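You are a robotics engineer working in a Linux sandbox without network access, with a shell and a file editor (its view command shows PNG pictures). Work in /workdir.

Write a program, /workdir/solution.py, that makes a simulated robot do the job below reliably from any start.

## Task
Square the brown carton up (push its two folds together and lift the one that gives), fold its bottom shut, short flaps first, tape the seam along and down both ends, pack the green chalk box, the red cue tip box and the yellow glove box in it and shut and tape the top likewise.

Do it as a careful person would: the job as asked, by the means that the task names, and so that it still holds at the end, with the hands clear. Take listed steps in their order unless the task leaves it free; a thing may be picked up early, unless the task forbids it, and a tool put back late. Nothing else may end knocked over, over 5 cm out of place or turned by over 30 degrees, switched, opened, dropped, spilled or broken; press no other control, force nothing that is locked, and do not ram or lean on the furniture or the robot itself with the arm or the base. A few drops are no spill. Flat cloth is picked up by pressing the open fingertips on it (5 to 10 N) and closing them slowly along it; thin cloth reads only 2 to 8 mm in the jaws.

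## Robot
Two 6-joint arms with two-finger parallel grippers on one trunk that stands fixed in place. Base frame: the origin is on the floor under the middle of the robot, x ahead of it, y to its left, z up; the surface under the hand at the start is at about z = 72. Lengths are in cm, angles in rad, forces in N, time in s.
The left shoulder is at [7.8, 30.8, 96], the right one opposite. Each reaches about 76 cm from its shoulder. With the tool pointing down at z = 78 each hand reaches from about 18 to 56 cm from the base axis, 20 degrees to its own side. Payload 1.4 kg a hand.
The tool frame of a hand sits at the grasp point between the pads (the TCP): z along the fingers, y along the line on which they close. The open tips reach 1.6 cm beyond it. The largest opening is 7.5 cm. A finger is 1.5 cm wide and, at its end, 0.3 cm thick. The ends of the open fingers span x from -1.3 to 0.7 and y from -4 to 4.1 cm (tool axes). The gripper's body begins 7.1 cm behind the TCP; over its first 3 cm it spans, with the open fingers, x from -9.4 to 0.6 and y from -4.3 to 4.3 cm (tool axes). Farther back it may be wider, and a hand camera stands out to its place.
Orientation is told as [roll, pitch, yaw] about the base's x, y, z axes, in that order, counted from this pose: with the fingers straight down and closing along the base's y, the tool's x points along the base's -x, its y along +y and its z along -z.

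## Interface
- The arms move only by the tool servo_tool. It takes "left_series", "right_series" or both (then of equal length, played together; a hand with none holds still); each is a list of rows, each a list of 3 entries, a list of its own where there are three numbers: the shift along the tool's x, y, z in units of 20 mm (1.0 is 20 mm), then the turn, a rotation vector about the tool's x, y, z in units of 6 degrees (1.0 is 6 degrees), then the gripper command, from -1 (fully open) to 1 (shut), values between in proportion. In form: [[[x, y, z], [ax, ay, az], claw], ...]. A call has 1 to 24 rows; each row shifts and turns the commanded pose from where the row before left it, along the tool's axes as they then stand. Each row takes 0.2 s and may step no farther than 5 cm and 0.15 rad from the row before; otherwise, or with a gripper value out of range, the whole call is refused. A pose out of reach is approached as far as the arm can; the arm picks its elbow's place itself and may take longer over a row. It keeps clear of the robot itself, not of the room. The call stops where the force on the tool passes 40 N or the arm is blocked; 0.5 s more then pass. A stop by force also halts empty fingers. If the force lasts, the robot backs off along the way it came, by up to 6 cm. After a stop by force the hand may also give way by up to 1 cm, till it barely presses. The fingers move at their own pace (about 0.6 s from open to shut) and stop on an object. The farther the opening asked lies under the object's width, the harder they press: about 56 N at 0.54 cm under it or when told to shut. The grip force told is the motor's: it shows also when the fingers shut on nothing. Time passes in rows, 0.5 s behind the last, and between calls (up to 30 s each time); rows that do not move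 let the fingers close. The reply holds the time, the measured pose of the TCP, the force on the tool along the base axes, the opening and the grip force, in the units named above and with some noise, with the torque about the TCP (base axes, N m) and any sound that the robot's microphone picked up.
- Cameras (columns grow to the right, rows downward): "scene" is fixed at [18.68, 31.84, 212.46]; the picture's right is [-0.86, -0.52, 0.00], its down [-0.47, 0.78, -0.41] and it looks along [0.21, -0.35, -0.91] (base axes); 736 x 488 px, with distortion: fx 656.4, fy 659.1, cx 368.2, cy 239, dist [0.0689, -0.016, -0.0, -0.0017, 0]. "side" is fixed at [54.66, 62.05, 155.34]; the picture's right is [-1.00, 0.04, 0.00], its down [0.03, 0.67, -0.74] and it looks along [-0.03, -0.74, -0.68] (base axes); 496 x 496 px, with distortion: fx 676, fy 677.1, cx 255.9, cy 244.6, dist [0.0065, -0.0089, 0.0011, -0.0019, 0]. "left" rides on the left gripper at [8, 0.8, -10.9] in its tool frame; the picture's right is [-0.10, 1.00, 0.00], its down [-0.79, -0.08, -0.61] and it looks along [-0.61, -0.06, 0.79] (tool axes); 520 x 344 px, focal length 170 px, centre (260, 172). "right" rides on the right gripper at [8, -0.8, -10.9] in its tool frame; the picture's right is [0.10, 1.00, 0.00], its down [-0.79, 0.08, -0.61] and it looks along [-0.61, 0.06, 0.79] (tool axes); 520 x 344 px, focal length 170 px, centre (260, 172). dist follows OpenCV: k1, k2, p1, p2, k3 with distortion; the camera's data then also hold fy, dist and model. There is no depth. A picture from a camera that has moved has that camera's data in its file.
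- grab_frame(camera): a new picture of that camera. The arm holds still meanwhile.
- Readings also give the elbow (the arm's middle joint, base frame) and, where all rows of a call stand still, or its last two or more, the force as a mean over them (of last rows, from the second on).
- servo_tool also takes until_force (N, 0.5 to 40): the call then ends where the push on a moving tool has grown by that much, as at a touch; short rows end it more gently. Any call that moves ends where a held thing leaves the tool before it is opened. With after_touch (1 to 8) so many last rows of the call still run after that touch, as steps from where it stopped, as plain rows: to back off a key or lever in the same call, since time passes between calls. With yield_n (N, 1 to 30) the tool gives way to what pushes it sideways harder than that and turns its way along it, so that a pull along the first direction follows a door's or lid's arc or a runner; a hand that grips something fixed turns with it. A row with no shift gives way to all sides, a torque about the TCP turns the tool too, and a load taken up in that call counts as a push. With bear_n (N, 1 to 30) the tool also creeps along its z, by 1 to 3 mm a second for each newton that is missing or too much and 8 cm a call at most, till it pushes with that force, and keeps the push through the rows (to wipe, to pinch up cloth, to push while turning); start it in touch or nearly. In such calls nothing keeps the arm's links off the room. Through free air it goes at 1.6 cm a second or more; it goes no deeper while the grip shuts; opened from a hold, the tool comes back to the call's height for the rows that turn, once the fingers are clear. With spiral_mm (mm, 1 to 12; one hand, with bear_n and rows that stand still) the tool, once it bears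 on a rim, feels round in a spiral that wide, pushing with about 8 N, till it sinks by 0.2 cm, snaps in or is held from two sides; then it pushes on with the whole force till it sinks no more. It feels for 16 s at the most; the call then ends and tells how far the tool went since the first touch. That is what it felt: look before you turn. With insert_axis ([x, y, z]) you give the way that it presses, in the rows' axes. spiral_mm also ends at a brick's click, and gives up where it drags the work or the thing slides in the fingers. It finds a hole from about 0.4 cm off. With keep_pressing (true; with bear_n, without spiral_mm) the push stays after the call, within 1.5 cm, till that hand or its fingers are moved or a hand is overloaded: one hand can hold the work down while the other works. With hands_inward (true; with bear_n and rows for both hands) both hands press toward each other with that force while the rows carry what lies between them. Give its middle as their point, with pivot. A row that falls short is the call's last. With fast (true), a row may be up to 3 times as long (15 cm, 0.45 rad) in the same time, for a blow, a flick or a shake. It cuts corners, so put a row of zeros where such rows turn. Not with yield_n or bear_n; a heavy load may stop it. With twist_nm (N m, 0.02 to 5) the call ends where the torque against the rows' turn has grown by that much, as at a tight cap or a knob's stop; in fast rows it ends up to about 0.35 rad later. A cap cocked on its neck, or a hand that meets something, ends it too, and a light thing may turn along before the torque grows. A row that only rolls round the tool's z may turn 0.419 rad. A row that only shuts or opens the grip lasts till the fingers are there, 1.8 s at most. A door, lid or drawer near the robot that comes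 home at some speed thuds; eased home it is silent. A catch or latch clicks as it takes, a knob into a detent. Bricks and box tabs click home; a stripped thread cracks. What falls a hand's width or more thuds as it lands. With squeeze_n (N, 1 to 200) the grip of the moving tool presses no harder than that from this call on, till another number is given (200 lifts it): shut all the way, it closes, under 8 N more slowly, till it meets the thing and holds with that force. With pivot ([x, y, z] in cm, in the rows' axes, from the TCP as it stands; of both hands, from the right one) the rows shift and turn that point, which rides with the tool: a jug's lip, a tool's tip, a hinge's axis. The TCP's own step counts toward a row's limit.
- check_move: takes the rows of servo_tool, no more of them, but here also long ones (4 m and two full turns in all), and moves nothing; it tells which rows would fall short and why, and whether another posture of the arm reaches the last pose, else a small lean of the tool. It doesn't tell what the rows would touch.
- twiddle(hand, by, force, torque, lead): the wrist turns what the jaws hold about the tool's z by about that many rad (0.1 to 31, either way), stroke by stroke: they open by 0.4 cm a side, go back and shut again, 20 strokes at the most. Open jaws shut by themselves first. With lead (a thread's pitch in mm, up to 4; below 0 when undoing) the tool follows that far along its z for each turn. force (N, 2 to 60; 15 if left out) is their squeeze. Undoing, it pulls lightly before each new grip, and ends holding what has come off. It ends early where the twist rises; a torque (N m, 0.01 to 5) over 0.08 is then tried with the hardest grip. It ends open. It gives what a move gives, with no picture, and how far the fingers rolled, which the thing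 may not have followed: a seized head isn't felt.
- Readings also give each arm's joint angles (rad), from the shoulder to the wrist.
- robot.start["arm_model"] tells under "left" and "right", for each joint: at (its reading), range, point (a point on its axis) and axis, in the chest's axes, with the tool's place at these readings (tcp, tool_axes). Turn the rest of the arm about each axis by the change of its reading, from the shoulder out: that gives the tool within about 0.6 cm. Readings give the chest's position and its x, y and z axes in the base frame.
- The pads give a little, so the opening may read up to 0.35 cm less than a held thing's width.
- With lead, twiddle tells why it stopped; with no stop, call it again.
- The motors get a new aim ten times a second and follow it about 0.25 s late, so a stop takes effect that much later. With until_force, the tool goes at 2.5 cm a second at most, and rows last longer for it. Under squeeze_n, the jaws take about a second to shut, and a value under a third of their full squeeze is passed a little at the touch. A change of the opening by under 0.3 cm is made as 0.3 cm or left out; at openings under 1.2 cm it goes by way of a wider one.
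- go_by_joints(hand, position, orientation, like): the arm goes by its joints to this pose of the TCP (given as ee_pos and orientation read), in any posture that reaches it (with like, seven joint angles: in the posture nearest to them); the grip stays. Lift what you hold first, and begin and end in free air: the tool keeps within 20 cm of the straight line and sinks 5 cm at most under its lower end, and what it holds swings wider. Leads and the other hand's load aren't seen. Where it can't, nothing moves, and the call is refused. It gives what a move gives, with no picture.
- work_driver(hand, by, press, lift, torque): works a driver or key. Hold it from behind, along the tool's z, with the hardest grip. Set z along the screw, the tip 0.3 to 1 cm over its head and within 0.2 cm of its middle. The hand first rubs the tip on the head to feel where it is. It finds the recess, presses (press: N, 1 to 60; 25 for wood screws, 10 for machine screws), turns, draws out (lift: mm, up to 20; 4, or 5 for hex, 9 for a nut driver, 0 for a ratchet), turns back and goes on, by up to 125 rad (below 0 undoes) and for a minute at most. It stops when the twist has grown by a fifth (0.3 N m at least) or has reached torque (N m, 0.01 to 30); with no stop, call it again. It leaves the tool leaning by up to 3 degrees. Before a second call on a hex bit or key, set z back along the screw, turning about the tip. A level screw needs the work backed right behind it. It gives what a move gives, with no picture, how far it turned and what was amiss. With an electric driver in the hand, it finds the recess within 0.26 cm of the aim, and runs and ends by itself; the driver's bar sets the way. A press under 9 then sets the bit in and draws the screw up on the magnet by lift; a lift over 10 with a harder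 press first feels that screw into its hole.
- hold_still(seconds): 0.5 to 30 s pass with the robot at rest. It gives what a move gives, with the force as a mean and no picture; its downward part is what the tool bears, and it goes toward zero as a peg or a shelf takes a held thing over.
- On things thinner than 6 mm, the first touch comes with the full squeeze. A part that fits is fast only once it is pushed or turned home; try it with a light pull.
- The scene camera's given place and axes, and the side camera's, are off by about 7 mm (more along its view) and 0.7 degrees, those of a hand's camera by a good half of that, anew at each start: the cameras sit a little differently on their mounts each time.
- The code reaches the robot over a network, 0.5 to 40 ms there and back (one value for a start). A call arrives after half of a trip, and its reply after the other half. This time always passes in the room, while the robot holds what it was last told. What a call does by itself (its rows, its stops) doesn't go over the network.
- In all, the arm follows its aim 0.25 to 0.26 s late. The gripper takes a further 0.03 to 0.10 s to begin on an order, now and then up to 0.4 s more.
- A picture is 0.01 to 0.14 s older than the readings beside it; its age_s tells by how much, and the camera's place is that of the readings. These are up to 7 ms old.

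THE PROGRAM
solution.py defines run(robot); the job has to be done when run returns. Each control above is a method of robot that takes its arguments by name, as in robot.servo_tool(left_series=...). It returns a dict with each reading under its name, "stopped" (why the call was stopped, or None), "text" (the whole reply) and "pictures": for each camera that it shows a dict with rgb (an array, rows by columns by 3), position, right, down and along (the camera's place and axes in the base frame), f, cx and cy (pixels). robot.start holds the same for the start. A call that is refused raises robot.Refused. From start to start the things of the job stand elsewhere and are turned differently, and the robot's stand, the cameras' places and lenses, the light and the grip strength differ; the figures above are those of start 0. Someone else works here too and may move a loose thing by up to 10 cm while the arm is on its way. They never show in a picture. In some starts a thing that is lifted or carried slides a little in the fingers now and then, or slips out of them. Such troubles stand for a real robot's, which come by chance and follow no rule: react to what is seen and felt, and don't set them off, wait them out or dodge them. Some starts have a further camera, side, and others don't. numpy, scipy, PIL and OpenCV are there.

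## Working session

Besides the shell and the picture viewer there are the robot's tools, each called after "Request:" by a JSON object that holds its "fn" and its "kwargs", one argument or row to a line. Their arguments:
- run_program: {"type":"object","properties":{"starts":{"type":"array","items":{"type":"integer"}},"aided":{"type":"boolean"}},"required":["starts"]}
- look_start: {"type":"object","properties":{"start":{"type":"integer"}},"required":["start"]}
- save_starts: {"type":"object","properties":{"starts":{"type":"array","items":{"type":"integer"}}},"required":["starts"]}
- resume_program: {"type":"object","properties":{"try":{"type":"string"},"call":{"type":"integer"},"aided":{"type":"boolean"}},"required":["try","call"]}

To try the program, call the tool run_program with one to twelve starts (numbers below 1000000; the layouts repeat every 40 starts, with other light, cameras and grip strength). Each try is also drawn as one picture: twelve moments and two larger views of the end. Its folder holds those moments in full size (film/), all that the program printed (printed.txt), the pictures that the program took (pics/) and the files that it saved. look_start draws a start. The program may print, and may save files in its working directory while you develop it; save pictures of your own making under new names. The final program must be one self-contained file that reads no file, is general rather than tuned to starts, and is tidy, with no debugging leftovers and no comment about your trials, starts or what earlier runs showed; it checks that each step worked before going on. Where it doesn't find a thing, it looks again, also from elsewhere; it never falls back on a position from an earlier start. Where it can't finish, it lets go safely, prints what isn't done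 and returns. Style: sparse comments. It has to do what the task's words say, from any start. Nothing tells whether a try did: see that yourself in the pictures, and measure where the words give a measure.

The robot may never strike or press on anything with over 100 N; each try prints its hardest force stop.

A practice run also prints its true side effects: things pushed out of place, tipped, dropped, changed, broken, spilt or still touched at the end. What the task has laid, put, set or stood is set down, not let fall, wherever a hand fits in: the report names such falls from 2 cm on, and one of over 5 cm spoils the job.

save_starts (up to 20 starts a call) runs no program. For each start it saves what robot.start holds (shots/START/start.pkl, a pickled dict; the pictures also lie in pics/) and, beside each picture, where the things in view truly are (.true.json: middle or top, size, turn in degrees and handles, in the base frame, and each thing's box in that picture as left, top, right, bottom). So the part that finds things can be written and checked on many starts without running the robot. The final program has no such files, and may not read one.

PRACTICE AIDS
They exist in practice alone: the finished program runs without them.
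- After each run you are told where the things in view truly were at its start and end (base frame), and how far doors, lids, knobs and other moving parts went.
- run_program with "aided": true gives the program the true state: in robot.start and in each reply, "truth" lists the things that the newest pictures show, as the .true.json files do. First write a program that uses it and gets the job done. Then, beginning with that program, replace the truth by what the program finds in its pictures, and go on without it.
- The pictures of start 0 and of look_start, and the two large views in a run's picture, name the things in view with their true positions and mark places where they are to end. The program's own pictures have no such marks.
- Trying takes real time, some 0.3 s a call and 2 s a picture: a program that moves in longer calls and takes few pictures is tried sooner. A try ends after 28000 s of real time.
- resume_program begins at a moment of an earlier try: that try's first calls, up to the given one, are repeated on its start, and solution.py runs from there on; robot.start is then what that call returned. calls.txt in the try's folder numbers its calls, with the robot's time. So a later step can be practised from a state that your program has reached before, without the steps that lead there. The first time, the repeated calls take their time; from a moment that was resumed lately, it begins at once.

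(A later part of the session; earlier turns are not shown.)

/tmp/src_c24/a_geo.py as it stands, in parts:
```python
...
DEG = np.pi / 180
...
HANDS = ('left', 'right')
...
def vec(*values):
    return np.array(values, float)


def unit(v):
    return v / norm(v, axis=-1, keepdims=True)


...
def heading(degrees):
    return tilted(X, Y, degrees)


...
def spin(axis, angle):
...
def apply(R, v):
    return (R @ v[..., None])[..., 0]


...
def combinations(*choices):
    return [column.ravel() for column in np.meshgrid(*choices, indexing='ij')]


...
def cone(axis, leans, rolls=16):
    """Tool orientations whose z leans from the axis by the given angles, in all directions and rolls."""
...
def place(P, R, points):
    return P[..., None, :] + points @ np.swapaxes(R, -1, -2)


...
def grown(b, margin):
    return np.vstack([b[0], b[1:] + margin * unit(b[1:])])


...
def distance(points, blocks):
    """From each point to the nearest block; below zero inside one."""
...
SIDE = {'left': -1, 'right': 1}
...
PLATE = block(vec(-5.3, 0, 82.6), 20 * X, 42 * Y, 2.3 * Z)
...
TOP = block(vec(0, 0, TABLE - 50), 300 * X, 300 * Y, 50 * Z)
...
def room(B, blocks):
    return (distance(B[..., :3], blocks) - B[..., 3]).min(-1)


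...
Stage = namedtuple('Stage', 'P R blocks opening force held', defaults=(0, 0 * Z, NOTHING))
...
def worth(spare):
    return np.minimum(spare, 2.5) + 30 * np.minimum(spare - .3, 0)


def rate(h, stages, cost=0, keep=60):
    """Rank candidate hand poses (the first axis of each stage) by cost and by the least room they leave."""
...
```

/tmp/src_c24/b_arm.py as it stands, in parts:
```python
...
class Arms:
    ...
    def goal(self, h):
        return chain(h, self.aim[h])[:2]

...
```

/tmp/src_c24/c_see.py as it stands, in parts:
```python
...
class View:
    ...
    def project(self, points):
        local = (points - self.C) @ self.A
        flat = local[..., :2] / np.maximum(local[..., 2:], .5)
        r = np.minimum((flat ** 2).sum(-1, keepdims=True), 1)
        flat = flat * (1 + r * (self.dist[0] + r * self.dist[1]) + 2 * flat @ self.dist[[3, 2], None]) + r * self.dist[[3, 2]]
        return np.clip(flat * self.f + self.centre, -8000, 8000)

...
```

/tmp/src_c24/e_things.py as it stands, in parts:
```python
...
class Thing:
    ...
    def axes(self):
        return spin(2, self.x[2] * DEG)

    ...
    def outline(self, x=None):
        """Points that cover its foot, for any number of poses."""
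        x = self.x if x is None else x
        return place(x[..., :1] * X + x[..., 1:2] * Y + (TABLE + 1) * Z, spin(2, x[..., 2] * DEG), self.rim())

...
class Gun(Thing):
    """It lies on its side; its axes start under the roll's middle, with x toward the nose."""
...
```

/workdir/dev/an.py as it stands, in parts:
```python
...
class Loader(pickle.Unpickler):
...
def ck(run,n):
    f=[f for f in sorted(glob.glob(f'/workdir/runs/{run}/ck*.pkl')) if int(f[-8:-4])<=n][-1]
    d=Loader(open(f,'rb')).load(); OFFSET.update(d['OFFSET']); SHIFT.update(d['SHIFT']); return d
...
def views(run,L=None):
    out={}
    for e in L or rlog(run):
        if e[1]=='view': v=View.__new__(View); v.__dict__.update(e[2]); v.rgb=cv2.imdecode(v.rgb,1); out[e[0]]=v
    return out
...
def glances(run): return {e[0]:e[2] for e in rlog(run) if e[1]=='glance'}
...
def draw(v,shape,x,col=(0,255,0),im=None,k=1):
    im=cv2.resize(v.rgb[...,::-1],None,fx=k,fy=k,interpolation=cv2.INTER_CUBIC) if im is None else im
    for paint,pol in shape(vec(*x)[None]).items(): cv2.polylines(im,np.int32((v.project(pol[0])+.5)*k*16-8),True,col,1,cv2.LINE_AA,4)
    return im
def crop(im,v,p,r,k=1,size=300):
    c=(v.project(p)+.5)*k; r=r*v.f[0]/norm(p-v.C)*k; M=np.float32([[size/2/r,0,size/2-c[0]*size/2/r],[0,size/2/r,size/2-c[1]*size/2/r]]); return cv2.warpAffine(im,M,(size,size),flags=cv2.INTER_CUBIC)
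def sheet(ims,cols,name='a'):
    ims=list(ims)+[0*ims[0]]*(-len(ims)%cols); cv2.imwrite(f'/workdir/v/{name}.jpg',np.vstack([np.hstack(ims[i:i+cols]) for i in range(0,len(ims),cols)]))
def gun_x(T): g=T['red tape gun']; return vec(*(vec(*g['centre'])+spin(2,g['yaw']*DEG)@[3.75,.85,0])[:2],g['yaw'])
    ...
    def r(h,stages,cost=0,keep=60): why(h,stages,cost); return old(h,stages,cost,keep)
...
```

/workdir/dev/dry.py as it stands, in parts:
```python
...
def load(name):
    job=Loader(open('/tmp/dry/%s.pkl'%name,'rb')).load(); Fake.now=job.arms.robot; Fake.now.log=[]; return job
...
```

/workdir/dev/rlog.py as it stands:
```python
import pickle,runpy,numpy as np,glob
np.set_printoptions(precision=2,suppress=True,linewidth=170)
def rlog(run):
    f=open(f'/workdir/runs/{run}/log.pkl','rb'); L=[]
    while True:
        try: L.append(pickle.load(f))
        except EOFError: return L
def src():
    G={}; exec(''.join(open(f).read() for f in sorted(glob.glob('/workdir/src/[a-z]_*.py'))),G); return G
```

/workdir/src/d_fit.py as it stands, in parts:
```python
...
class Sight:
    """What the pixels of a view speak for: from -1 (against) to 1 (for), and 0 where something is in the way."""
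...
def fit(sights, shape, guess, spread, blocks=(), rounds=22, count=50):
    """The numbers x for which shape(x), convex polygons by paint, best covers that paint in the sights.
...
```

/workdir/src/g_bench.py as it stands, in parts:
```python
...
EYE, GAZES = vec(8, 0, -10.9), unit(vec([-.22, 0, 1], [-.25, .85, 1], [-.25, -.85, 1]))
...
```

```bash
cd /workdir && cat > /tmp/q2.py <<'E'
from an import *
run='116_start174'
L=rlog(run); V=views(run,L); G=glances(run); ims=[]
ck(run,67)
for n in (61,67,317):
    g=G[n]; x=gun_x(g['T']) if 'red tape gun' in g['T'] else x
    for k in sorted(k for k in V if k<=n)[-3:]:
        v=V[k]; print(n,k,v.camera,v.C.round(1))
        im=draw(v,Gun(x).shape,x,k=2); im=draw(v,Gun(x).shape,g['d']['x'],(255,0,255),im,2)
        ims.append(crop(im,v,vec(*x[:2],76),20,2,400))
sheet(ims,3)
E
dev/py /tmp/q2.py
```

```text
61 59 left [38.8  0.9 81.7]
61 60 right [ 20.3 -54.2  88.8]
61 61 scene [ 24.8  12.1 167.2]
67 65 left [40.3 -6.4 82.1]
67 66 right [  7.1 -59.2 107.7]
67 67 scene [ 24.8  12.1 167.2]
317 315 left [ 9.6  7.3 98.2]
317 316 right [  1.7 -56.4  96.8]
317 317 scene [ 24.8  12.1 167.2]
```

View /workdir/v/a.jpg

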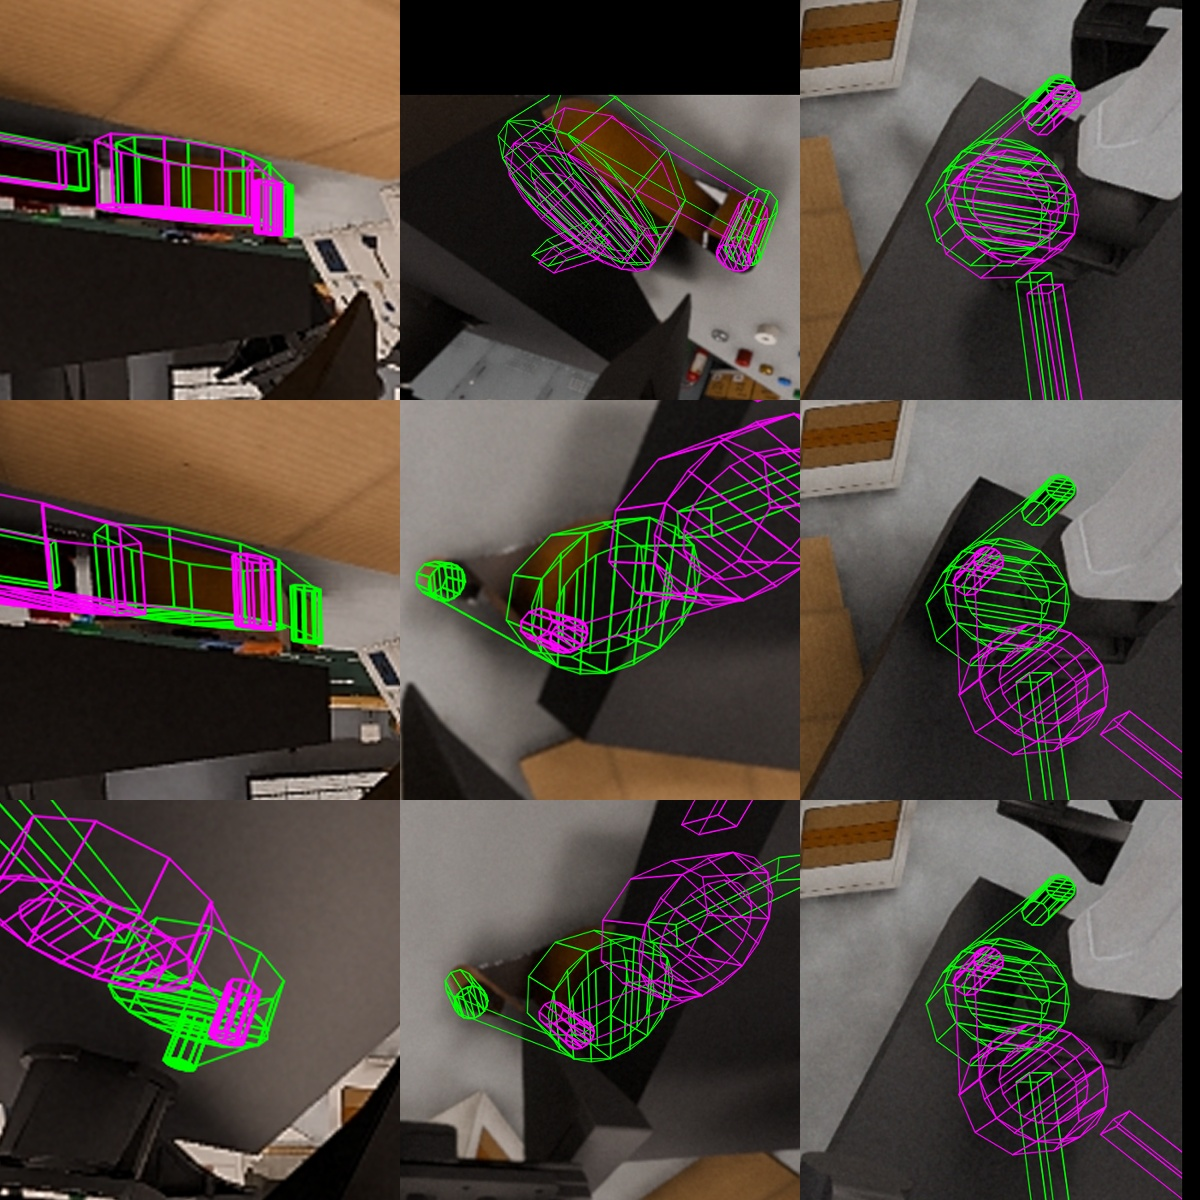

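```bash
cd /workdir && cat > /tmp/q3.py <<'E'
from an import *
import json
rows=[]
for s in range(40):
    T={}
    for f in glob.glob(f'shots/{s}/pics/*.true.json')+glob.glob(f'shots/{s}/*.true.json'):
        j=json.load(open(f)); j=j if isinstance(j,list) else j.get('things',j)
        for t in j: T[t.get('name')]=t
    rows.append((s,T))
print(list(rows[0][1].values())[0])
E
dev/py /tmp/q3.py | cut -c1-400; sed -n 1,40p dev/dry.py | cut -c1-220
```

```text
{'name': 'brown carton', 'centre': [50.3, -22.5, 72.2], 'size': [22.0, 10.1, 0.4], 'yaw': -154.0, 'tilt': 0, 'foot_top_z': [72.0, 72.3]}
"""dry.py starts...: the job on a kinematic robot; perception returns what the steps expect"""
import sys,time,traceback,os; sys.path.insert(0,'/workdir/dev')
os.environ['OMP_NUM_THREADS']=os.environ['OPENBLAS_NUM_THREADS']='1'
from rlog import src
import util,numpy as np,pickle
G=src(); globals().update(G)
class Fake:
    class Refused(Exception): pass
    def __init__(s,n):
        st,s.T=util.load(n); s.start=st; s.t=0; s.calls=0; s.warn={}; s.tag=''; s.sq={h:0 for h in HANDS}
        s.q={h:np.delete(st[h+'_joint angles'],2) for h in HANDS}; s.c={h:chain(h,s.q[h])[:2] for h in HANDS}; s.o={h:7.5 for h in HANDS}
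    def read(s):
        r=dict(t=round(s.t,1),stopped=None,text='')
        for h in HANDS:
            a=s.job.arms; r.update({h+'_joint angles':np.insert(s.q[h],2,0),h+'_opening':s.o[h]})
        return r
    def servo_tool(s,left_series=None,right_series=None,**k):
        S={h:v for h,v in (('left',left_series),('right',right_series)) if v}; s.calls+=1
        for i in range(len(next(iter(S.values())))):
            for h,v in S.items():
                d,a,c=map(np.array,v[i]); p,R=s.c[h]
                assert norm(d)*2<5 and norm(a)*6*DEG<.15,('row too long',h,i,d,a)
                s.c[h]=(p+R@d*2,R@Rotation.from_rotvec(a*6*DEG).as_matrix()); s.o[h]=float((1-c)*3.75); s.q[h],m=joints(h,*s.c[h])
                s.sq[h]=k.get('squeeze_n',s.sq[h] if s.o[h]==0 else 0)
                if s.o[h]==0 and s.sq[h] in (15,200): s.o[h]=5 if s.sq[h]==15 else 2
                for n,x in (('limit',10*m+.1),('guard',guard(h,s.q[h],s.o[h])+.5)):
                    if x<0: key=s.tag+' '+h[0]+n; s.warn[key]=min(s.warn.get(key,0),round(float(x),1))
            x=apart(*[hull(chain(h,s.q[h])) for h in HANDS]); s.t+=.2
            if x<-1 and os.environ.get('TB'): print(round(x,1),[(f.name,f.lineno) for f in traceback.extract_stack()[-6:-1]],s.q)
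            if x<.3: key=s.tag+' arms'; s.warn[key]=min(s.warn.get(key,9),round(float(x),1))
        s.t+=.5; return s.read()
    def hold_still(s,seconds): s.t+=seconds; return s.read()
class Stuck(Exception): pass
def say(*a):
    if os.environ.get('TB'): traceback.print_exc(limit=-3)
    r=Fake.now; r.log.append('!'+str(a[-1])[-14:].replace(' ','_'))
    if sum(x[0]=='!' for x in r.log)==1: save(r.job,'%d_first'%r.n)
    if sum(x==r.log[-1] for x in r.log[-7:])>=3: raise Stuck(a[-1])
G['print']=say
class Saver(pickle.Pickler):
```

```bash
cd /workdir && cat > /tmp/q3.py <<'E'
from an import *
import util
rows=[]
for s in range(40):
    st,T=util.load(s)
    if 'red tape gun' in T: rows.append((s,*gun_x(T)))
    else: rows.append((s,np.nan,np.nan,np.nan))
rows.sort(key=lambda r:r[1] if r[1]==r[1] else -99)
print(' | '.join('%d: %.1f %.1f %.0f'%r for r in rows))
E
dev/py /tmp/q3.py; sed -n 40,120p dev/dry.py | cut -c1-240; grep -n "PLATE\|TRUNK" src/a_geo.py; sed -n '/^def guard/,/^def /p' src/a_geo.py
```

```text
14: 8.3 -39.3 -60 | 30: 11.8 -39.9 -43 | 35: 12.4 -37.3 -45 | 13: 14.7 -32.7 -23 | 20: 14.9 -36.5 -51 | 11: 15.9 -40.9 -45 | 31: 16.0 -40.7 -60 | 19: 16.6 -43.0 -53 | 28: 17.6 -44.9 -22 | 16: 18.2 -46.0 -40 | 8: 18.5 -38.9 -53 | 27: 18.6 -37.2 -41 | 3: 19.0 -44.8 -37 | 39: 19.3 -31.3 -61 | 6: 19.3 -46.8 -41 | 9: 19.8 -49.4 -46 | 12: 20.0 -46.0 -40 | 32: 20.3 -40.8 -69 | 4: 20.4 -50.7 -64 | 33: 20.5 -40.6 -43 | 26: 20.9 -41.5 -57 | 5: 21.1 -43.9 -48 | 24: 21.3 -31.1 -70 | 21: 21.3 -37.5 -41 | 0: 21.3 -49.8 -21 | 36: 22.4 -53.6 -60 | 15: 22.5 -48.2 -40 | 17: 22.5 -39.6 -36 | 38: 22.5 -34.0 -36 | 37: 22.6 -30.3 -33 | 2: 23.0 -26.7 -45 | 29: 23.3 -31.7 -50 | 22: 23.6 -35.1 -23 | 25: 24.5 -39.1 -40 | 1: 25.2 -48.1 -46 | 7: 25.7 -50.9 -53 | 23: 26.8 -43.1 -64 | 34: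 28.9 -55.9 -33 | 10: 31.5 -45.1 -37 | 18: 32.8 -43.3 -64
class Saver(pickle.Pickler):
    def persistent_id(s,o):
        if isinstance(o,type) and (G.get(o.__name__) is o and o.__module__ in('builtins',Job.__module__) and o.__name__ not in dir(__builtins__) or o is Fake): return o.__name__
class Loader(pickle.Unpickler):
    def persistent_load(s,k): return globals()[k]
def save(job,name):
    os.makedirs('/tmp/dry',exist_ok=True)
    with open('/tmp/dry/%s.pkl'%name,'wb') as f: Saver(f).dump(job)
Job.troubles=0
def load(name):
    job=Loader(open('/tmp/dry/%s.pkl'%name,'rb')).load(); Fake.now=job.arms.robot; Fake.now.log=[]; return job
Arms.angles=lambda s,h: s.aim[h] if h in s.aim else np.delete(s.read[h+'_joint angles'],2)
Arms.reset=lambda s,h,f=Arms.reset:(f(s,h),s.unsure.update({h:False}))
edges=pickle.load(open('/workdir/dev/edges.pkl','rb')); edges[38]=vec(48,34,72),heading(-45)
def survey(b):
    r=b.arms.robot; T=r.T; c,e,t=util.flat(T); b.carton.x=vec(*c[:2],bearing(e),2); g=T['red tape gun']
    b.gun.x=vec(*(vec(*g['centre'])+spin(2,g['yaw']*DEG)@[3.75,.85,0])[:2],g['yaw'])
    for box in b.boxes: o=[v for k,v in T.items() if k.startswith(box.paint) and k.endswith('box')][0]; box.x=vec(*o['centre'][:2],o['yaw'])
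    for h in HANDS: b.arms.glide(**{h:[TOUR[h][-1]]})
    b.corner,away=edges[r.n]; L=T.get('carton leaflet'); tent=[]
    L=L or dict(yaw=-135,centre=b.corner+57*away+38*np.cross(away,Z))
    if L:
        w=heading(L['yaw']+90); al=np.cross(Z,w); mid=vec(*L['centre'][:2],TABLE)-9.64*w; slope=13.25*Z+4.82*w; back=4*unit(np.cross(slope,al)); back*=np.sign(back@w)
        tent=[block(mid+slope+back,23*al,slope,back),block(mid+15*w+13.25*Z,23*al,5*w,13.25*Z),block(mid+20*w-56*al+13.25*Z,23*al,5*w,13.25*Z)]
    b.furnish(away,tent); b.loose=[b.carton,b.gun,*b.boxes]; b.fence()
Bench.survey=survey
def glance(b,thing,*a): b.arms.robot.pics+=3; return 0
def identify(b,*s): b.loose[b.loose.index(b.carton)]=b.carton=s[0]; b.look(b.carton)
Bench.identify=identify; Bench.seek=lambda b,*s:s
Bench.slip=lambda b:np.zeros(3); Arms.heard=property(lambda a:'rip snap' if sys._getframe(1).f_code.co_name=='act' else 'rip',lambda a,x:None)
Bench.glance=glance; Bench.tape_seen=lambda b,c:np.ones(6)
def perform(job,thing,planner,f=Job.perform):
    def p():
        plan=planner(); r=job.arms.robot; name=plan.act.__qualname__.split('.')[0]; name='packing' if name=='picking' and job.bench.carton.__dict__.get('upright') else name; r.tag=name
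        r.log.append('%s%s:%.1f'%(name[:5] if 'fold' not in name[:4] else name[8:13],thing.name[0] if isinstance(thing,Box) else '',plan.room)); return plan
    return f(job,thing,p)
Job.perform=perform
def one(n,upto=99,first=0):
    if first: job=load('%d_%d'%(n,first)); r=Fake.now
    else: r=Fake.now=Fake(n); r.n=n; r.log=[]; r.pics=0; job=r.job=Job(r); r.start=None
    t=time.time(); ok='ok'
    for i,(name,step) in list(enumerate(job.steps()))[first:upto]:
        r.tag=name; save(job,'%d_%d'%(n,i))
        try: step()
        except (Trouble,Stuck) as e: ok='FAIL %d %s: %s'%(i,name,e); break
        except Exception: ok='CRASH '+name+traceback.format_exc()[-600:]; break
    save(job,'%d_%s'%(n,min(upto,13) if ok=='ok' else 'fail'))
    print(n,ok,'t%.0f pics%d cpu%.0f'%(r.t,r.pics,time.time()-t),' '.join(r.log)[-200:] if ok!='ok' or os.environ.get('V') else ' '.join(x for x in r.log if x[0]=='!' or float(x.split(':')[1])<0),r.warn or '',flush=True); return job
if __name__=='__main__':
    for n in sys.argv[1:]: one(int(n),int(os.environ.get('UPTO',99)),int(os.environ.get('FROM',0)))
157:PLATE = block(vec(-5.3, 0, 82.6), 20 * X, 42 * Y, 2.3 * Z)
158:UNDER_PLATE = grown(PLATE - np.outer((1, 0, 0, 0), 8 * Z), 1)
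160:TRUNK = [PLATE, MAST] + [block(BASE[h] - 5.6 * Z, 3.3 * X, 3.3 * Y, 10 * Z) for h in HANDS]
271:    return np.minimum(room(hand, TRUNK), distance(c.bend - SHIFT[h], [PLATE, MAST]) - 3.3) - 3.6
def guard(h, Q, opening):
    """The room left before the robot, going by its readings, refuses to come nearer to its own trunk."""
    c, half = chain(h, Q - OFFSET[h]), np.vstack([GUARD_FINGER + [0, opening / 2, 0, 0], GUARD_BODY])
    hand = balls(c.P - SHIFT[h], c.R, np.vstack([half, half[:-1] * [1, -1, 1, 1]]))
    return np.minimum(room(hand, TRUNK), distance(c.bend - SHIFT[h], [PLATE, MAST]) - 3.3) - 3.6


def tcp(point, R, push=None):
```

```bash
cd /workdir && sed -n '/^def rate/,/^def pair/p;/^def worth/,/^$/p' src/a_geo.py; sed -n '/^def tcp/,/^def rate/p' src/a_geo.py | head -60; grep -n "^LIMITS\|^RANGE\|^BASE\|^GUARD" -A3 src/a_geo.py | head -40
```

```text
def worth(spare):
    return np.minimum(spare, 2.5) + 30 * np.minimum(spare - .3, 0)

def rate(h, stages, cost=0, keep=60):
    """Rank candidate hand poses (the first axis of each stage) by cost and by the least room they leave."""
    n = max(len(s.P) if s.P.ndim > 1 else 1 for s in stages)
    found = [joints(h, np.broadcast_to(s.P, (n, 3)), np.broadcast_to(s.R, (n, 3, 3))) for s in stages]
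    index, cost = np.arange(n), cost + sum((np.exp(((stages[0].R * R).sum((-1, -2)) - 3) / .06) for R in SHUNNED[h]), np.zeros(n))
    spare = np.minimum(3, 10 * np.min([margin for _, margin in found], 0))

    def prune(most):
        order = np.argsort(cost[index] - worth(spare))[:most]
        order = order[spare[order] > min(0, spare[order].max() - .5)]
        return index[order], spare[order]

    led = []
    index, spare = prune(n)
    for s, (Q, _) in zip(stages, found):
        led.append(Q.copy())
        if s.force.any():
            led[-1][index] += spring(h, chain(h, Q[index]), s.force)
            spare = np.minimum(spare, np.minimum(10 * slack(h, led[-1][index]), guard(h, led[-1][index], s.opening)) + .5)
        spare = np.minimum(spare, guard(h, Q[index], s.opening))
    for s, (Q, _) in zip(stages, found):
        index, spare = prune(1500)
        c = chain(h, Q[index])
        spare = np.minimum(spare, np.minimum(room(links(c), s.blocks), 3 * room(skin(c, s.opening, s.held), s.blocks)))
    index, spare = prune(keep)
    return Options(index, spare, cost[index], [hull(chain(h, Q[index]), s.opening, s.held) for s, Q in zip(stages, led)])


def pair(first, second, together):
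def tcp(point, R, push=None):
    """The TCP that puts the fingertips at a point; with a push, the corner of them that leads."""
    if push is None:
        return point - R @ TIP
    lead = np.clip(4 * apply(np.swapaxes(R, -1, -2), unit(push)), -1, 1) * [.75, .3, 0]
    return point - apply(R, lead + TIP)


TIP_EDGES = np.array([[x, y * (.3 + .15 * up), 1.6 - up] for up in np.arange(0, 4, .15) for x in (.6, -.9 - up) for y in (1, -1)])


def jut(R, face, along, span):
    """How far shut fingers stand out from their tips toward a sheet that ends so far beyond these."""
    points = (TIP_EDGES - TIP) @ np.swapaxes(R, -1, -2)
    return np.where(points @ along < span, -points @ face, 0).max(-1)


def nose(R, push, below):
    """Where shut fingertips meet the edge of a low thing: from the TCP, over their lowest corner, and how vague that is."""
    points = TIP_EDGES @ np.swapaxes(R, -1, -2)
    height = points[..., 2] - points[..., 2].min(-1, keepdims=True)
    weight = np.exp(points @ push / .025) * (height < below)
    weight /= weight.sum(-1, keepdims=True)
    mean = (weight * height).sum(-1)
    return (weight[..., None] * points).sum(-2), mean, np.sqrt((weight * (height - mean[..., None]) ** 2).sum(-1))


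Stage = namedtuple('Stage', 'P R blocks opening force held', defaults=(0, 0 * Z, NOTHING))
Options = namedtuple('Options', 'index room cost hulls')
# Orientations in which a hand has failed; the next plan prefers others.
SHUNNED = {h: [] for h in HANDS}


def worth(spare):
    return np.minimum(spare, 2.5) + 30 * np.minimum(spare - .3, 0)


def rate(h, stages, cost=0, keep=60):
147:BASE = {h: vec(6, -30 * SIDE[h], 96) for h in HANDS}
148-LOW = vec(-1.6, -1.536, .035, -1.536, .035, -2.059)
149-HIGH = vec(1.64, 2.059, 3.054, 1.536, 3.107, 2.059)
150-# Set by the calibration: true less read joint angles, and how far each arm's base lies from its place.
--
171:GUARD_FINGER = vec([-.4, 0, .3, 0], [-.3, .5, -2.7, 0], [-.3, 1.6, -5.6, 0], [-4.8, 1.6, -5.5, 0], [-8.4, 1.4, -6, 0])
172:GUARD_BODY = vec([-7.9, 3.1, -7.8, 0], [-.7, 2.9, -7.2, 0], [-3.6, 3, -8.1, 0], [8.9, .9, -12.3, 0], [3, .7, -12.6, 0],
173-                 [-4.4, 0, -16.63, 2.2])
174-BODY_BALLS = vec(*([x, y, -8.6, 1.6] for x in (-7.9, -4.4, -.9) for y in (-2.8, 0, 2.8)), [-4.4, 0, -12.5, 3.3],
175-                 [8, .6, -11.2, 1.8], [8, -.6, -11.2, 1.8], [5.3, 0, -11.2, 1], [2.6, 0, -11.2, 1])
```

```bash
cd /workdir && cat > /tmp/q4.py <<'E'
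from an import *
import inspect
run='116_start174'
d=ck(run,312); job=d['job']; self=b=job.bench; arms=b.arms
thing=b.gun; thing.x=vec(7.2,-38.7,-58.5)
for h in HANDS:
  for variant in (0,):
    point = thing.at + thing.height * Z + thing.ahead * thing.axes[:, 0]
    R, spots, now = cone(-Z, (0, 15, 30, 45, 60,75), 8), thing.outline() + thing.height / 2 * Z, place(*arms.goal(h), EYE[None])
    i, j, far = combinations(range(len(R)), range(3), vec(14,20, 27, 36))
    R, gaze = R[i], apply(R[i], GAZES[j])
    eye = point - (far + thing.across)[:, None] * gaze
    P, rays = eye - R @ EYE, (spots - eye[:, None]) @ R
    missed = (abs(np.arctan2(-rays[..., 0], rays[..., 2]) / DEG - 11) > 17).mean(1)
    shaded = (distance(np.linspace(spots, eye[:, None], 10), [PLATE]).min(0) < .5).mean(1)
    fine = (distance(np.linspace(spots, eye[:, None], 40), [PLATE]).min(0) < .1).mean(1)
    pref=3 * (1 - gaze @ unit(heading(SIDE[h] * (70 + 40 * variant)) - 1.3 * Z))
    cost = (pref + 4 * missed + 8 * shaded + (far > 30) / 2 + np.maximum(SIDE[h] * P[:, 1], 0) / 12)
    load, blocks = arms.load[h], [grown(b, 1.5) for b in self.blocks()] + [PLATE, grown(TOP, 7)]
    o = rate(h, [Stage(P, R, blocks, 7.5, 0 * Z, load.balls)], cost, 2000)
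    print(h,len(R),len(o.index))
    for key in (o.cost-1.5*worth(o.room), fine[o.index]-.3*worth(o.room)):
        for k in np.argsort(key)[:6]:
            i=o.index[k]; print(' eye',eye[i].round(0),'z',R[i][:,2].round(2),'j',j[i],'room %.1f cost %.1f pref %.1f missed %.2f shaded %.2f fine %.2f'%(o.room[k],o.cost[k],pref[i],missed[i],shaded[i],fine[i]))
        print()
print([ (bb[0].round(0)) for bb in b.fixed])
E
dev/py /tmp/q4.py
```

```text
left 7680 105
 eye [ 34. -17.  89.] z [-0.58 -0.64 -0.5 ] j 0 room 2.4 cost 4.7 pref 1.6 missed 0.04 shaded 0.12 fine 0.29
 eye [ 34. -27.  84.] z [-0.38 -0.89 -0.26] j 2 room 2.8 cost 5.5 pref 2.3 missed 0.04 shaded 0.00 fine 0.00
 eye [ 40. -24.  85.] z [-0.38 -0.89 -0.26] j 2 room 1.8 cost 5.1 pref 2.3 missed 0.00 shaded 0.00 fine 0.00
 eye [ 31. -13.  87.] z [-0.58 -0.64 -0.5 ] j 0 room 1.6 cost 5.4 pref 1.5 missed 0.00 shaded 0.25 fine 0.25
 eye [ 26. -10.  89.] z [-0.58 -0.64 -0.5 ] j 0 room 2.3 cost 7.4 pref 1.1 missed 0.08 shaded 0.50 fine 0.67
 eye [ 33. -17.  92.] z [-0.12 -0.96 -0.26] j 2 room 3.0 cost 8.2 pref 1.4 missed 0.08 shaded 0.50 fine 0.50

 eye [ 34. -27.  84.] z [-0.38 -0.89 -0.26] j 2 room 2.8 cost 5.5 pref 2.3 missed 0.04 shaded 0.00 fine 0.00
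 eye [ 40. -24.  85.] z [-0.38 -0.89 -0.26] j 2 room 1.8 cost 5.1 pref 2.3 missed 0.00 shaded 0.00 fine 0.00
 eye [ 34. -17.  89.] z [-0.58 -0.64 -0.5 ] j 0 room 2.4 cost 4.7 pref 1.6 missed 0.04 shaded 0.12 fine 0.29
 eye [ 33. -17.  92.] z [-0.12 -0.96 -0.26] j 2 room 3.0 cost 8.2 pref 1.4 missed 0.08 shaded 0.50 fine 0.50
 eye [ 31. -13.  87.] z [-0.58 -0.64 -0.5 ] j 0 room 1.6 cost 5.4 pref 1.5 missed 0.00 shaded 0.25 fine 0.25
 eye [ 33. -22.  97.] z [-0.12 -0.86 -0.5 ] j 2 room 2.7 cost 10.0 pref 1.3 missed 0.04 shaded 0.71 fine 0.62

right 7680 317
 eye [ 20. -54.  89.] z [-0.5  -0.   -0.87] j 2 room 2.5 cost 2.9 pref 0.9 missed 0.08 shaded 0.21 fine 0.29
 eye [  7. -58. 107.] z [-0.22 -0.13 -0.97] j 1 room 3.0 cost 3.7 pref 0.1 missed 0.08 shaded 0.42 fine 0.42
 eye [  2. -58.  98.] z [ 0.  0. -1.] j 1 room 2.9 cost 3.8 pref 0.0 missed 0.12 shaded 0.42 fine 0.42
 eye [ 12. -56. 108.] z [ 0.23 -0.13 -0.97] j 1 room 3.0 cost 3.9 pref 0.2 missed 0.00 shaded 0.46 fine 0.54
 eye [  3. -54.  94.] z [ 0.  0. -1.] j 1 room 2.9 cost 4.0 pref 0.0 missed 0.17 shaded 0.42 fine 0.42
 eye [  1. -62. 104.] z [ 0.  0. -1.] j 1 room 2.2 cost 3.7 pref 0.0 missed 0.08 shaded 0.42 fine 0.42

 eye [ 20. -54.  89.] z [-0.5  -0.   -0.87] j 2 room 2.5 cost 2.9 pref 0.9 missed 0.08 shaded 0.21 fine 0.29
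 eye [ 36. -22.  91.] z [-0.25 -0.44 -0.87] j 2 room 3.0 cost 7.5 pref 3.3 missed 0.12 shaded 0.46 fine 0.38
 eye [  2. -58.  98.] z [ 0.  0. -1.] j 1 room 2.9 cost 3.8 pref 0.0 missed 0.12 shaded 0.42 fine 0.42
 eye [  7. -58. 107.] z [-0.22 -0.13 -0.97] j 1 room 3.0 cost 3.7 pref 0.1 missed 0.08 shaded 0.42 fine 0.42
 eye [  3. -54.  94.] z [ 0.  0. -1.] j 1 room 2.9 cost 4.0 pref 0.0 missed 0.17 shaded 0.42 fine 0.42
 eye [ 31. -47.  93.] z [-0.23  0.13 -0.97] j 1 room 2.6 cost 6.2 pref 1.7 missed 0.29 shaded 0.42 fine 0.42

[array([ 0.,  0., 22.]), array([87., 29., 72.]), array([ 44., -44.,  84.]), array([ 48., -49.,  85.]), array([  8., -87.,  85.]), array([ -9., -81.,  72.])]
```

```bash
cd /workdir; cat > /tmp/q5.py <<'E'
from an import *
ims=[]
for run in ('116_start150','116_start146'):
    L=rlog(run); V=views(run,L); G=glances(run)
    ns=[n for n,g in G.items() if g['cls']=='Gun' and 'red tape gun' in g['T']]
    best=[]
    for n in ns:
        x=gun_x(G[n]['T']); p=vec(*x[:2],75)+spin(2,x[2]*DEG)@vec(6,-3,0)
        for k in sorted(k for k in V if k<=n)[-3:-1]:
            v=V[k]; u=v.project(p)
            if 60<u[0]<460 and 40<u[1]<200: best.append((norm(v.C-p),k,p))
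    for d,k,p in sorted(best,key=lambda e:e[0])[:3]:
        v=V[k]; im=np.uint8(255*(v.rgb[...,::-1]/255.)**.55); ims.append(crop(im,v,p,11,1,400)); print(run,k,d)
sheet(ims,3)
E
dev/py /tmp/q5.py
```

```text
116_start150 358 17.898116259534287
116_start150 287 18.55826306082247
116_start150 273 18.6136292410257
116_start146 714 21.305647061008976
116_start146 303 21.40295898650815
116_start146 312 28.11265634405712
```

View /workdir/v/a.jpg

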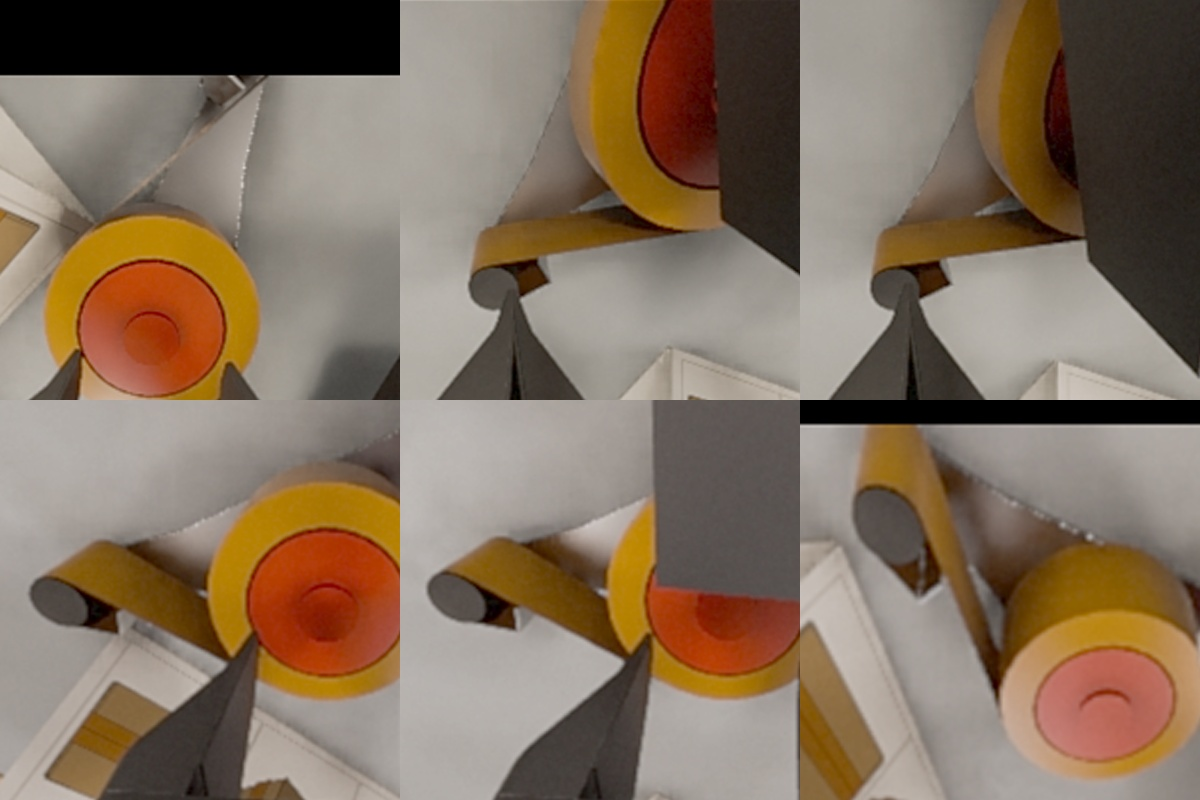

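```bash
cd /workdir && cat > /tmp/q6.py <<'E'
from an import *
import sys,itertools
old=Sight.likeness
def variants(name):
    def f(self,paint):
        if paint=='roll' and name!='now':
            v=np.max([np.minimum(old(self,o),m) for o,m in (('tape',1),('red',.2),('brown',0))],0)
            lim={'d3':.3,'d2':.2,'d4':.4}[name]
            return np.maximum(v,np.minimum((lim-self.level)/.08,0))
        if paint=='red' and name!='now':
            lim={'d3':.3,'d2':.2,'d4':.4}[name]
            return np.maximum(old(self,paint),np.minimum((lim-self.level)/.08,0))
        return old(self,paint)
    return f
for run,pick in (('116_start174',(61,67,317,322,327)),('116_start150',None),('116_start155',None)):
    L=rlog(run); V=views(run,L); G=glances(run); ck(run,100); x=None
    for n,g in G.items():
        if 'red tape gun' in g['T']: x=gun_x(g['T'])
        if g['cls']!='Gun' or (pick and n not in pick) or x[0]>17: continue
        out='%s %d true%s'%(run[-3:],n,x.round(0))
        for name in ('now','d2','d3'):
            Sight.likeness=variants(name)
            S=[Sight(V[k],g['white'][V[k].camera]) for k in sorted(k for k in V if k<=n)[-3:]]
            gun=Gun(x); f=fit(S,gun.shape,x+[-1,1,3],2.5*vec(*gun.spread),g['blocks'][1:])
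            f2=fit(S,gun.shape,x+[-6,6,45],vec(*gun.spread),g['blocks'][1:])
            out+=' | %s %s f%.2f/%.1f s%.0f alt%.0f'%(name,(f.x-x).round(1),f.fill,f.seen,f.score,f2.score)
        print(out,flush=True)
E
dev/py /tmp/q6.py
```

```text
174 61 true[  8. -39. -60.] | now [-1.1  0.7  1.5] f0.53/1.5 s233 alt230 | d2 [-1.2  0.5  2.7] f0.72/1.4 s278 alt250 | d3 [-1.2  0.5  2.6] f0.76/1.4 s282 alt251
174 67 true[  8. -39. -60.] | now [-5.6  6.7 54.6] f0.68/0.9 s121 alt122 | d2 [-0.4  0.5  0.5] f0.74/1.3 s165 alt150 | d3 [-0.3  0.4 -0.4] f0.78/1.3 s169 alt151
174 317 true[  8. -39. -60.] | now [-4.4  9.4  1.8] f0.67/0.4 s25 alt25 | d2 [ -1.4   9.  -11.4] f0.94/0.4 s31 alt31 | d3 [ -1.7   9.  -10.3] f0.95/0.4 s31 alt31
174 322 true[  8. -39. -60.] | now [-0.5  7.9 -4.8] f0.80/0.4 s17 alt19 | d2 [-0.3  8.1 -6. ] f0.95/0.4 s19 alt20 | d3 [-0.2  7.7 -6.5] f0.94/0.4 s19 alt20
174 327 true[  8. -39. -60.] | now [-4.2  9.5  1.4] f0.67/0.4 s26 alt16 | d2 [-2.5  9.3 -6. ] f0.94/0.4 s32 alt22 | d3 [-2.4  9.3 -6.4] f0.95/0.4 s32 alt22
150 270 true[ 12. -40. -43.] | now [-0.9 -0.2  1.8] f0.61/1.5 s197 alt100 | d2 [-0.9 -0.3  1.6] f0.80/1.5 s235 alt205 | d3 [-0.9 -0.4  1.4] f0.81/1.5 s237 alt198
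150 274 true[ 12. -40. -43.] | now [-1.5  0.   2.2] f0.58/1.0 s95 alt76 | d2 [-1.1 -0.5  1.3] f0.78/1.0 s126 alt86 | d3 [-1.1 -0.4  1.2] f0.79/1.0 s126 alt87
150 284 true[ 13. -41. -40.] | now [-0.8 -0.1  1.1] f0.61/1.9 s196 alt104 | d2 [-0.8 -0.1  1. ] f0.77/1.8 s245 alt132 | d3 [-0.8 -0.2  1. ] f0.80/1.8 s251 alt133
150 288 true[ 13. -41. -40.] | now [-2.9  7.2  9.1] f0.77/1.3 s105 alt100 | d2 [-0.6 -0.6 -2. ] f0.83/1.4 s241 alt129 | d3 [-0.5 -0.7 -2.4] f0.85/1.4 s245 alt129
150 298 true[ 13. -41. -39.] | now [-0.9 -0.   1.2] f0.62/1.9 s210 alt109 | d2 [-0.7 -0.1  0.9] f0.77/1.8 s256 alt204 | d3 [-0.7 -0.2  1.1] f0.80/1.8 s264 alt218
150 302 true[ 13. -41. -39.] | now [-0.7 -0.4 -3.2] f0.51/1.5 s167 alt98 | d2 [-0.6 -0.5 -3.3] f0.82/1.4 s271 alt144 | d3 [-0.6 -0.5 -3.3] f0.85/1.4 s275 alt144
150 312 true[ 13. -41. -38.] | now [-0.7 -0.2  2.5] f0.57/1.8 s171 alt90 | d2 [-0.7 -0.2  2.1] f0.73/1.7 s218 alt114 | d3 [-0.7 -0.2  2.7] f0.77/1.7 s225 alt115
150 316 true[ 13. -41. -38.] | now [-0.7 -0.6  0.1] f0.59/1.4 s190 alt114 | d2 [-0.7 -0.6 -0. ] f0.81/1.3 s249 alt156 | d3 [-0.7 -0.6 -0.1] f0.84/1.3 s255 alt156
150 326 true[ 13. -41. -37.] | now [-0.7 -0.2  1.1] f0.65/1.8 s223 alt105 | d2 [-0.7 -0.2  1.1] f0.84/1.7 s276 alt137 | d3 [-0.6 -0.3  0.9] f0.87/1.7 s282 alt138
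150 330 true[ 13. -41. -37.] | now [-0.6 -0.6 -0.1] f0.59/1.4 s184 alt103 | d2 [-0.5 -0.7 -0.4] f0.85/1.3 s247 alt146 | d3 [-0.6 -0.7 -0.4] f0.87/1.2 s250 alt146
150 339 true[ 16. -49. -37.] | now [-0.5 -0.6 -2.7] f0.76/2.0 s383 alt183 | d2 [-0.5 -0.6 -1.5] f0.78/2.0 s391 alt-14 | d3 [-0.5 -0.6 -2.6] f0.79/2.0 s399 alt-12
150 344 true[ 16. -49. -37.] | now [-0.2 -0.8  0.2] f0.68/1.8 s213 alt66 | d2 [-0.2 -0.8  0.2] f0.71/1.8 s224 alt79 | d3 [-0.3 -0.7  0.6] f0.73/1.8 s231 alt87
155 217 true[ 12. -37. -45.] | now [-1.5  1.3  0.1] f0.53/1.5 s163 alt102 | d2 [-1.3  1.  -0.1] f0.63/1.5 s189 alt116 | d3 [-1.3  1.  -0.2] f0.65/1.5 s192 alt116
155 221 true[ 12. -37. -45.] | now [-1.5  1.4  0.4] f0.54/0.9 s58 alt70 | d2 [-1.3  0.9 -0.6] f0.57/0.9 s63 alt72 | d3 [-1.3  0.9 -1. ] f0.65/0.9 s70 alt77
155 230 true[ 13. -38. -42.] | now [-1.7  1.2  3.2] f0.54/1.6 s179 alt151 | d2 [-1.6  0.8  2.3] f0.81/1.5 s249 alt172 | d3 [-1.5  0.8  1.8] f0.85/1.5 s253 alt174
155 234 true[ 13. -38. -42.] | now [-8.1  5.3 52.8] f0.88/0.9 s105 alt102 | d2 [-7.5  6.3 45.5] f0.93/0.9 s111 alt108 | d3 [-7.5  6.4 44.7] f0.93/0.9 s111 alt108
155 244 true[ 14. -43. -44.] | now [-1.2  1.2 -1.6] f0.62/1.6 s250 alt162 | d2 [-1.2  1.2 -1.5] f0.74/1.5 s293 alt194 | d3 [-1.2  1.2 -1.6] f0.78/1.5 s303 alt224
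155 248 true[ 14. -43. -44.] | now [-2.   1.9  2.9] f0.60/0.9 s47 alt67 | d2 [-1.9  1.9  2.2] f0.68/0.9 s62 alt74 | d3 [-1.6  2.   0.5] f0.74/0.9 s71 alt75
155 253 true[ 14. -43. -44.] | now [-1.1  0.9 -2. ] f0.60/1.6 s238 alt158 | d2 [-1.2  0.9 -1.7] f0.72/1.5 s276 alt192 | d3 [-1.2  0.9 -1.5] f0.76/1.5 s289 alt204
155 874 true[ 17. -37. -50.] | now [-1.1  0.6 -0.6] f0.63/2.0 s289 alt56 | d2 [-1.1  0.4 -0.2] f0.69/1.9 s318 alt75 | d3 [-1.   0.5 -0.8] f0.73/1.9 s328 alt79
155 878 true[ 17. -37. -50.] | now [-1.   0.4  3.6] f0.43/1.1 s74 alt17 | d2 [-1.   0.4  3.5] f0.47/1.1 s87 alt26 | d3 [-1.   0.4  3.5] f0.50/1.0 s91 alt29
155 883 true[ 17. -37. -50.] | now [-1.3  0.8 -0.6] f0.61/2.1 s330 alt119 | d2 [-1.3  0.7 -0.6] f0.69/2.0 s366 alt140 | d3 [-1.3  0.8 -0.6] f0.72/2.0 s380 alt147
155 894 true[ 17. -37. -48.] | now [-1.1  1.   1.3] f0.69/2.1 s339 alt136 | d2 [-1.1  1.   1.3] f0.76/2.0 s374 alt152 | d3 [-1.1  1.   0.6] f0.81/2.0 s388 alt154
155 898 true[ 17. -37. -48.] | now [-1.   0.3  0.5] f0.62/1.1 s157 alt17 | d2 [-1.   0.4  0.5] f0.68/1.1 s171 alt26 | d3 [-0.9  0.4  0.5] f0.70/1.1 s180 alt31
155 908 true[ 17. -37. -47.] | now [-1.2  0.7 -0.5] f0.61/2.1 s337 alt118 | d2 [-1.2  0.7 -0.4] f0.69/2.1 s371 alt139 | d3 [-1.2  0.7 -0.4] f0.72/2.0 s383 alt145
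155 913 true[ 17. -37. -47.] | now [-1.1  0.5 -1.1] f0.70/1.4 s281 alt89 | d2 [-1.1  0.4 -0.9] f0.77/1.4 s308 alt102 | d3 [-1.1  0.3 -0.9] f0.81/1.3 s316 alt103
155 922 true[ 16. -38. -55.] | now [-1.5  1.   1.6] f0.74/2.2 s390 alt196 | d2 [-1.5  1.   0.4] f0.79/2.2 s412 alt212 | d3 [-1.5  1.   0.3] f0.81/2.1 s421 alt215
```

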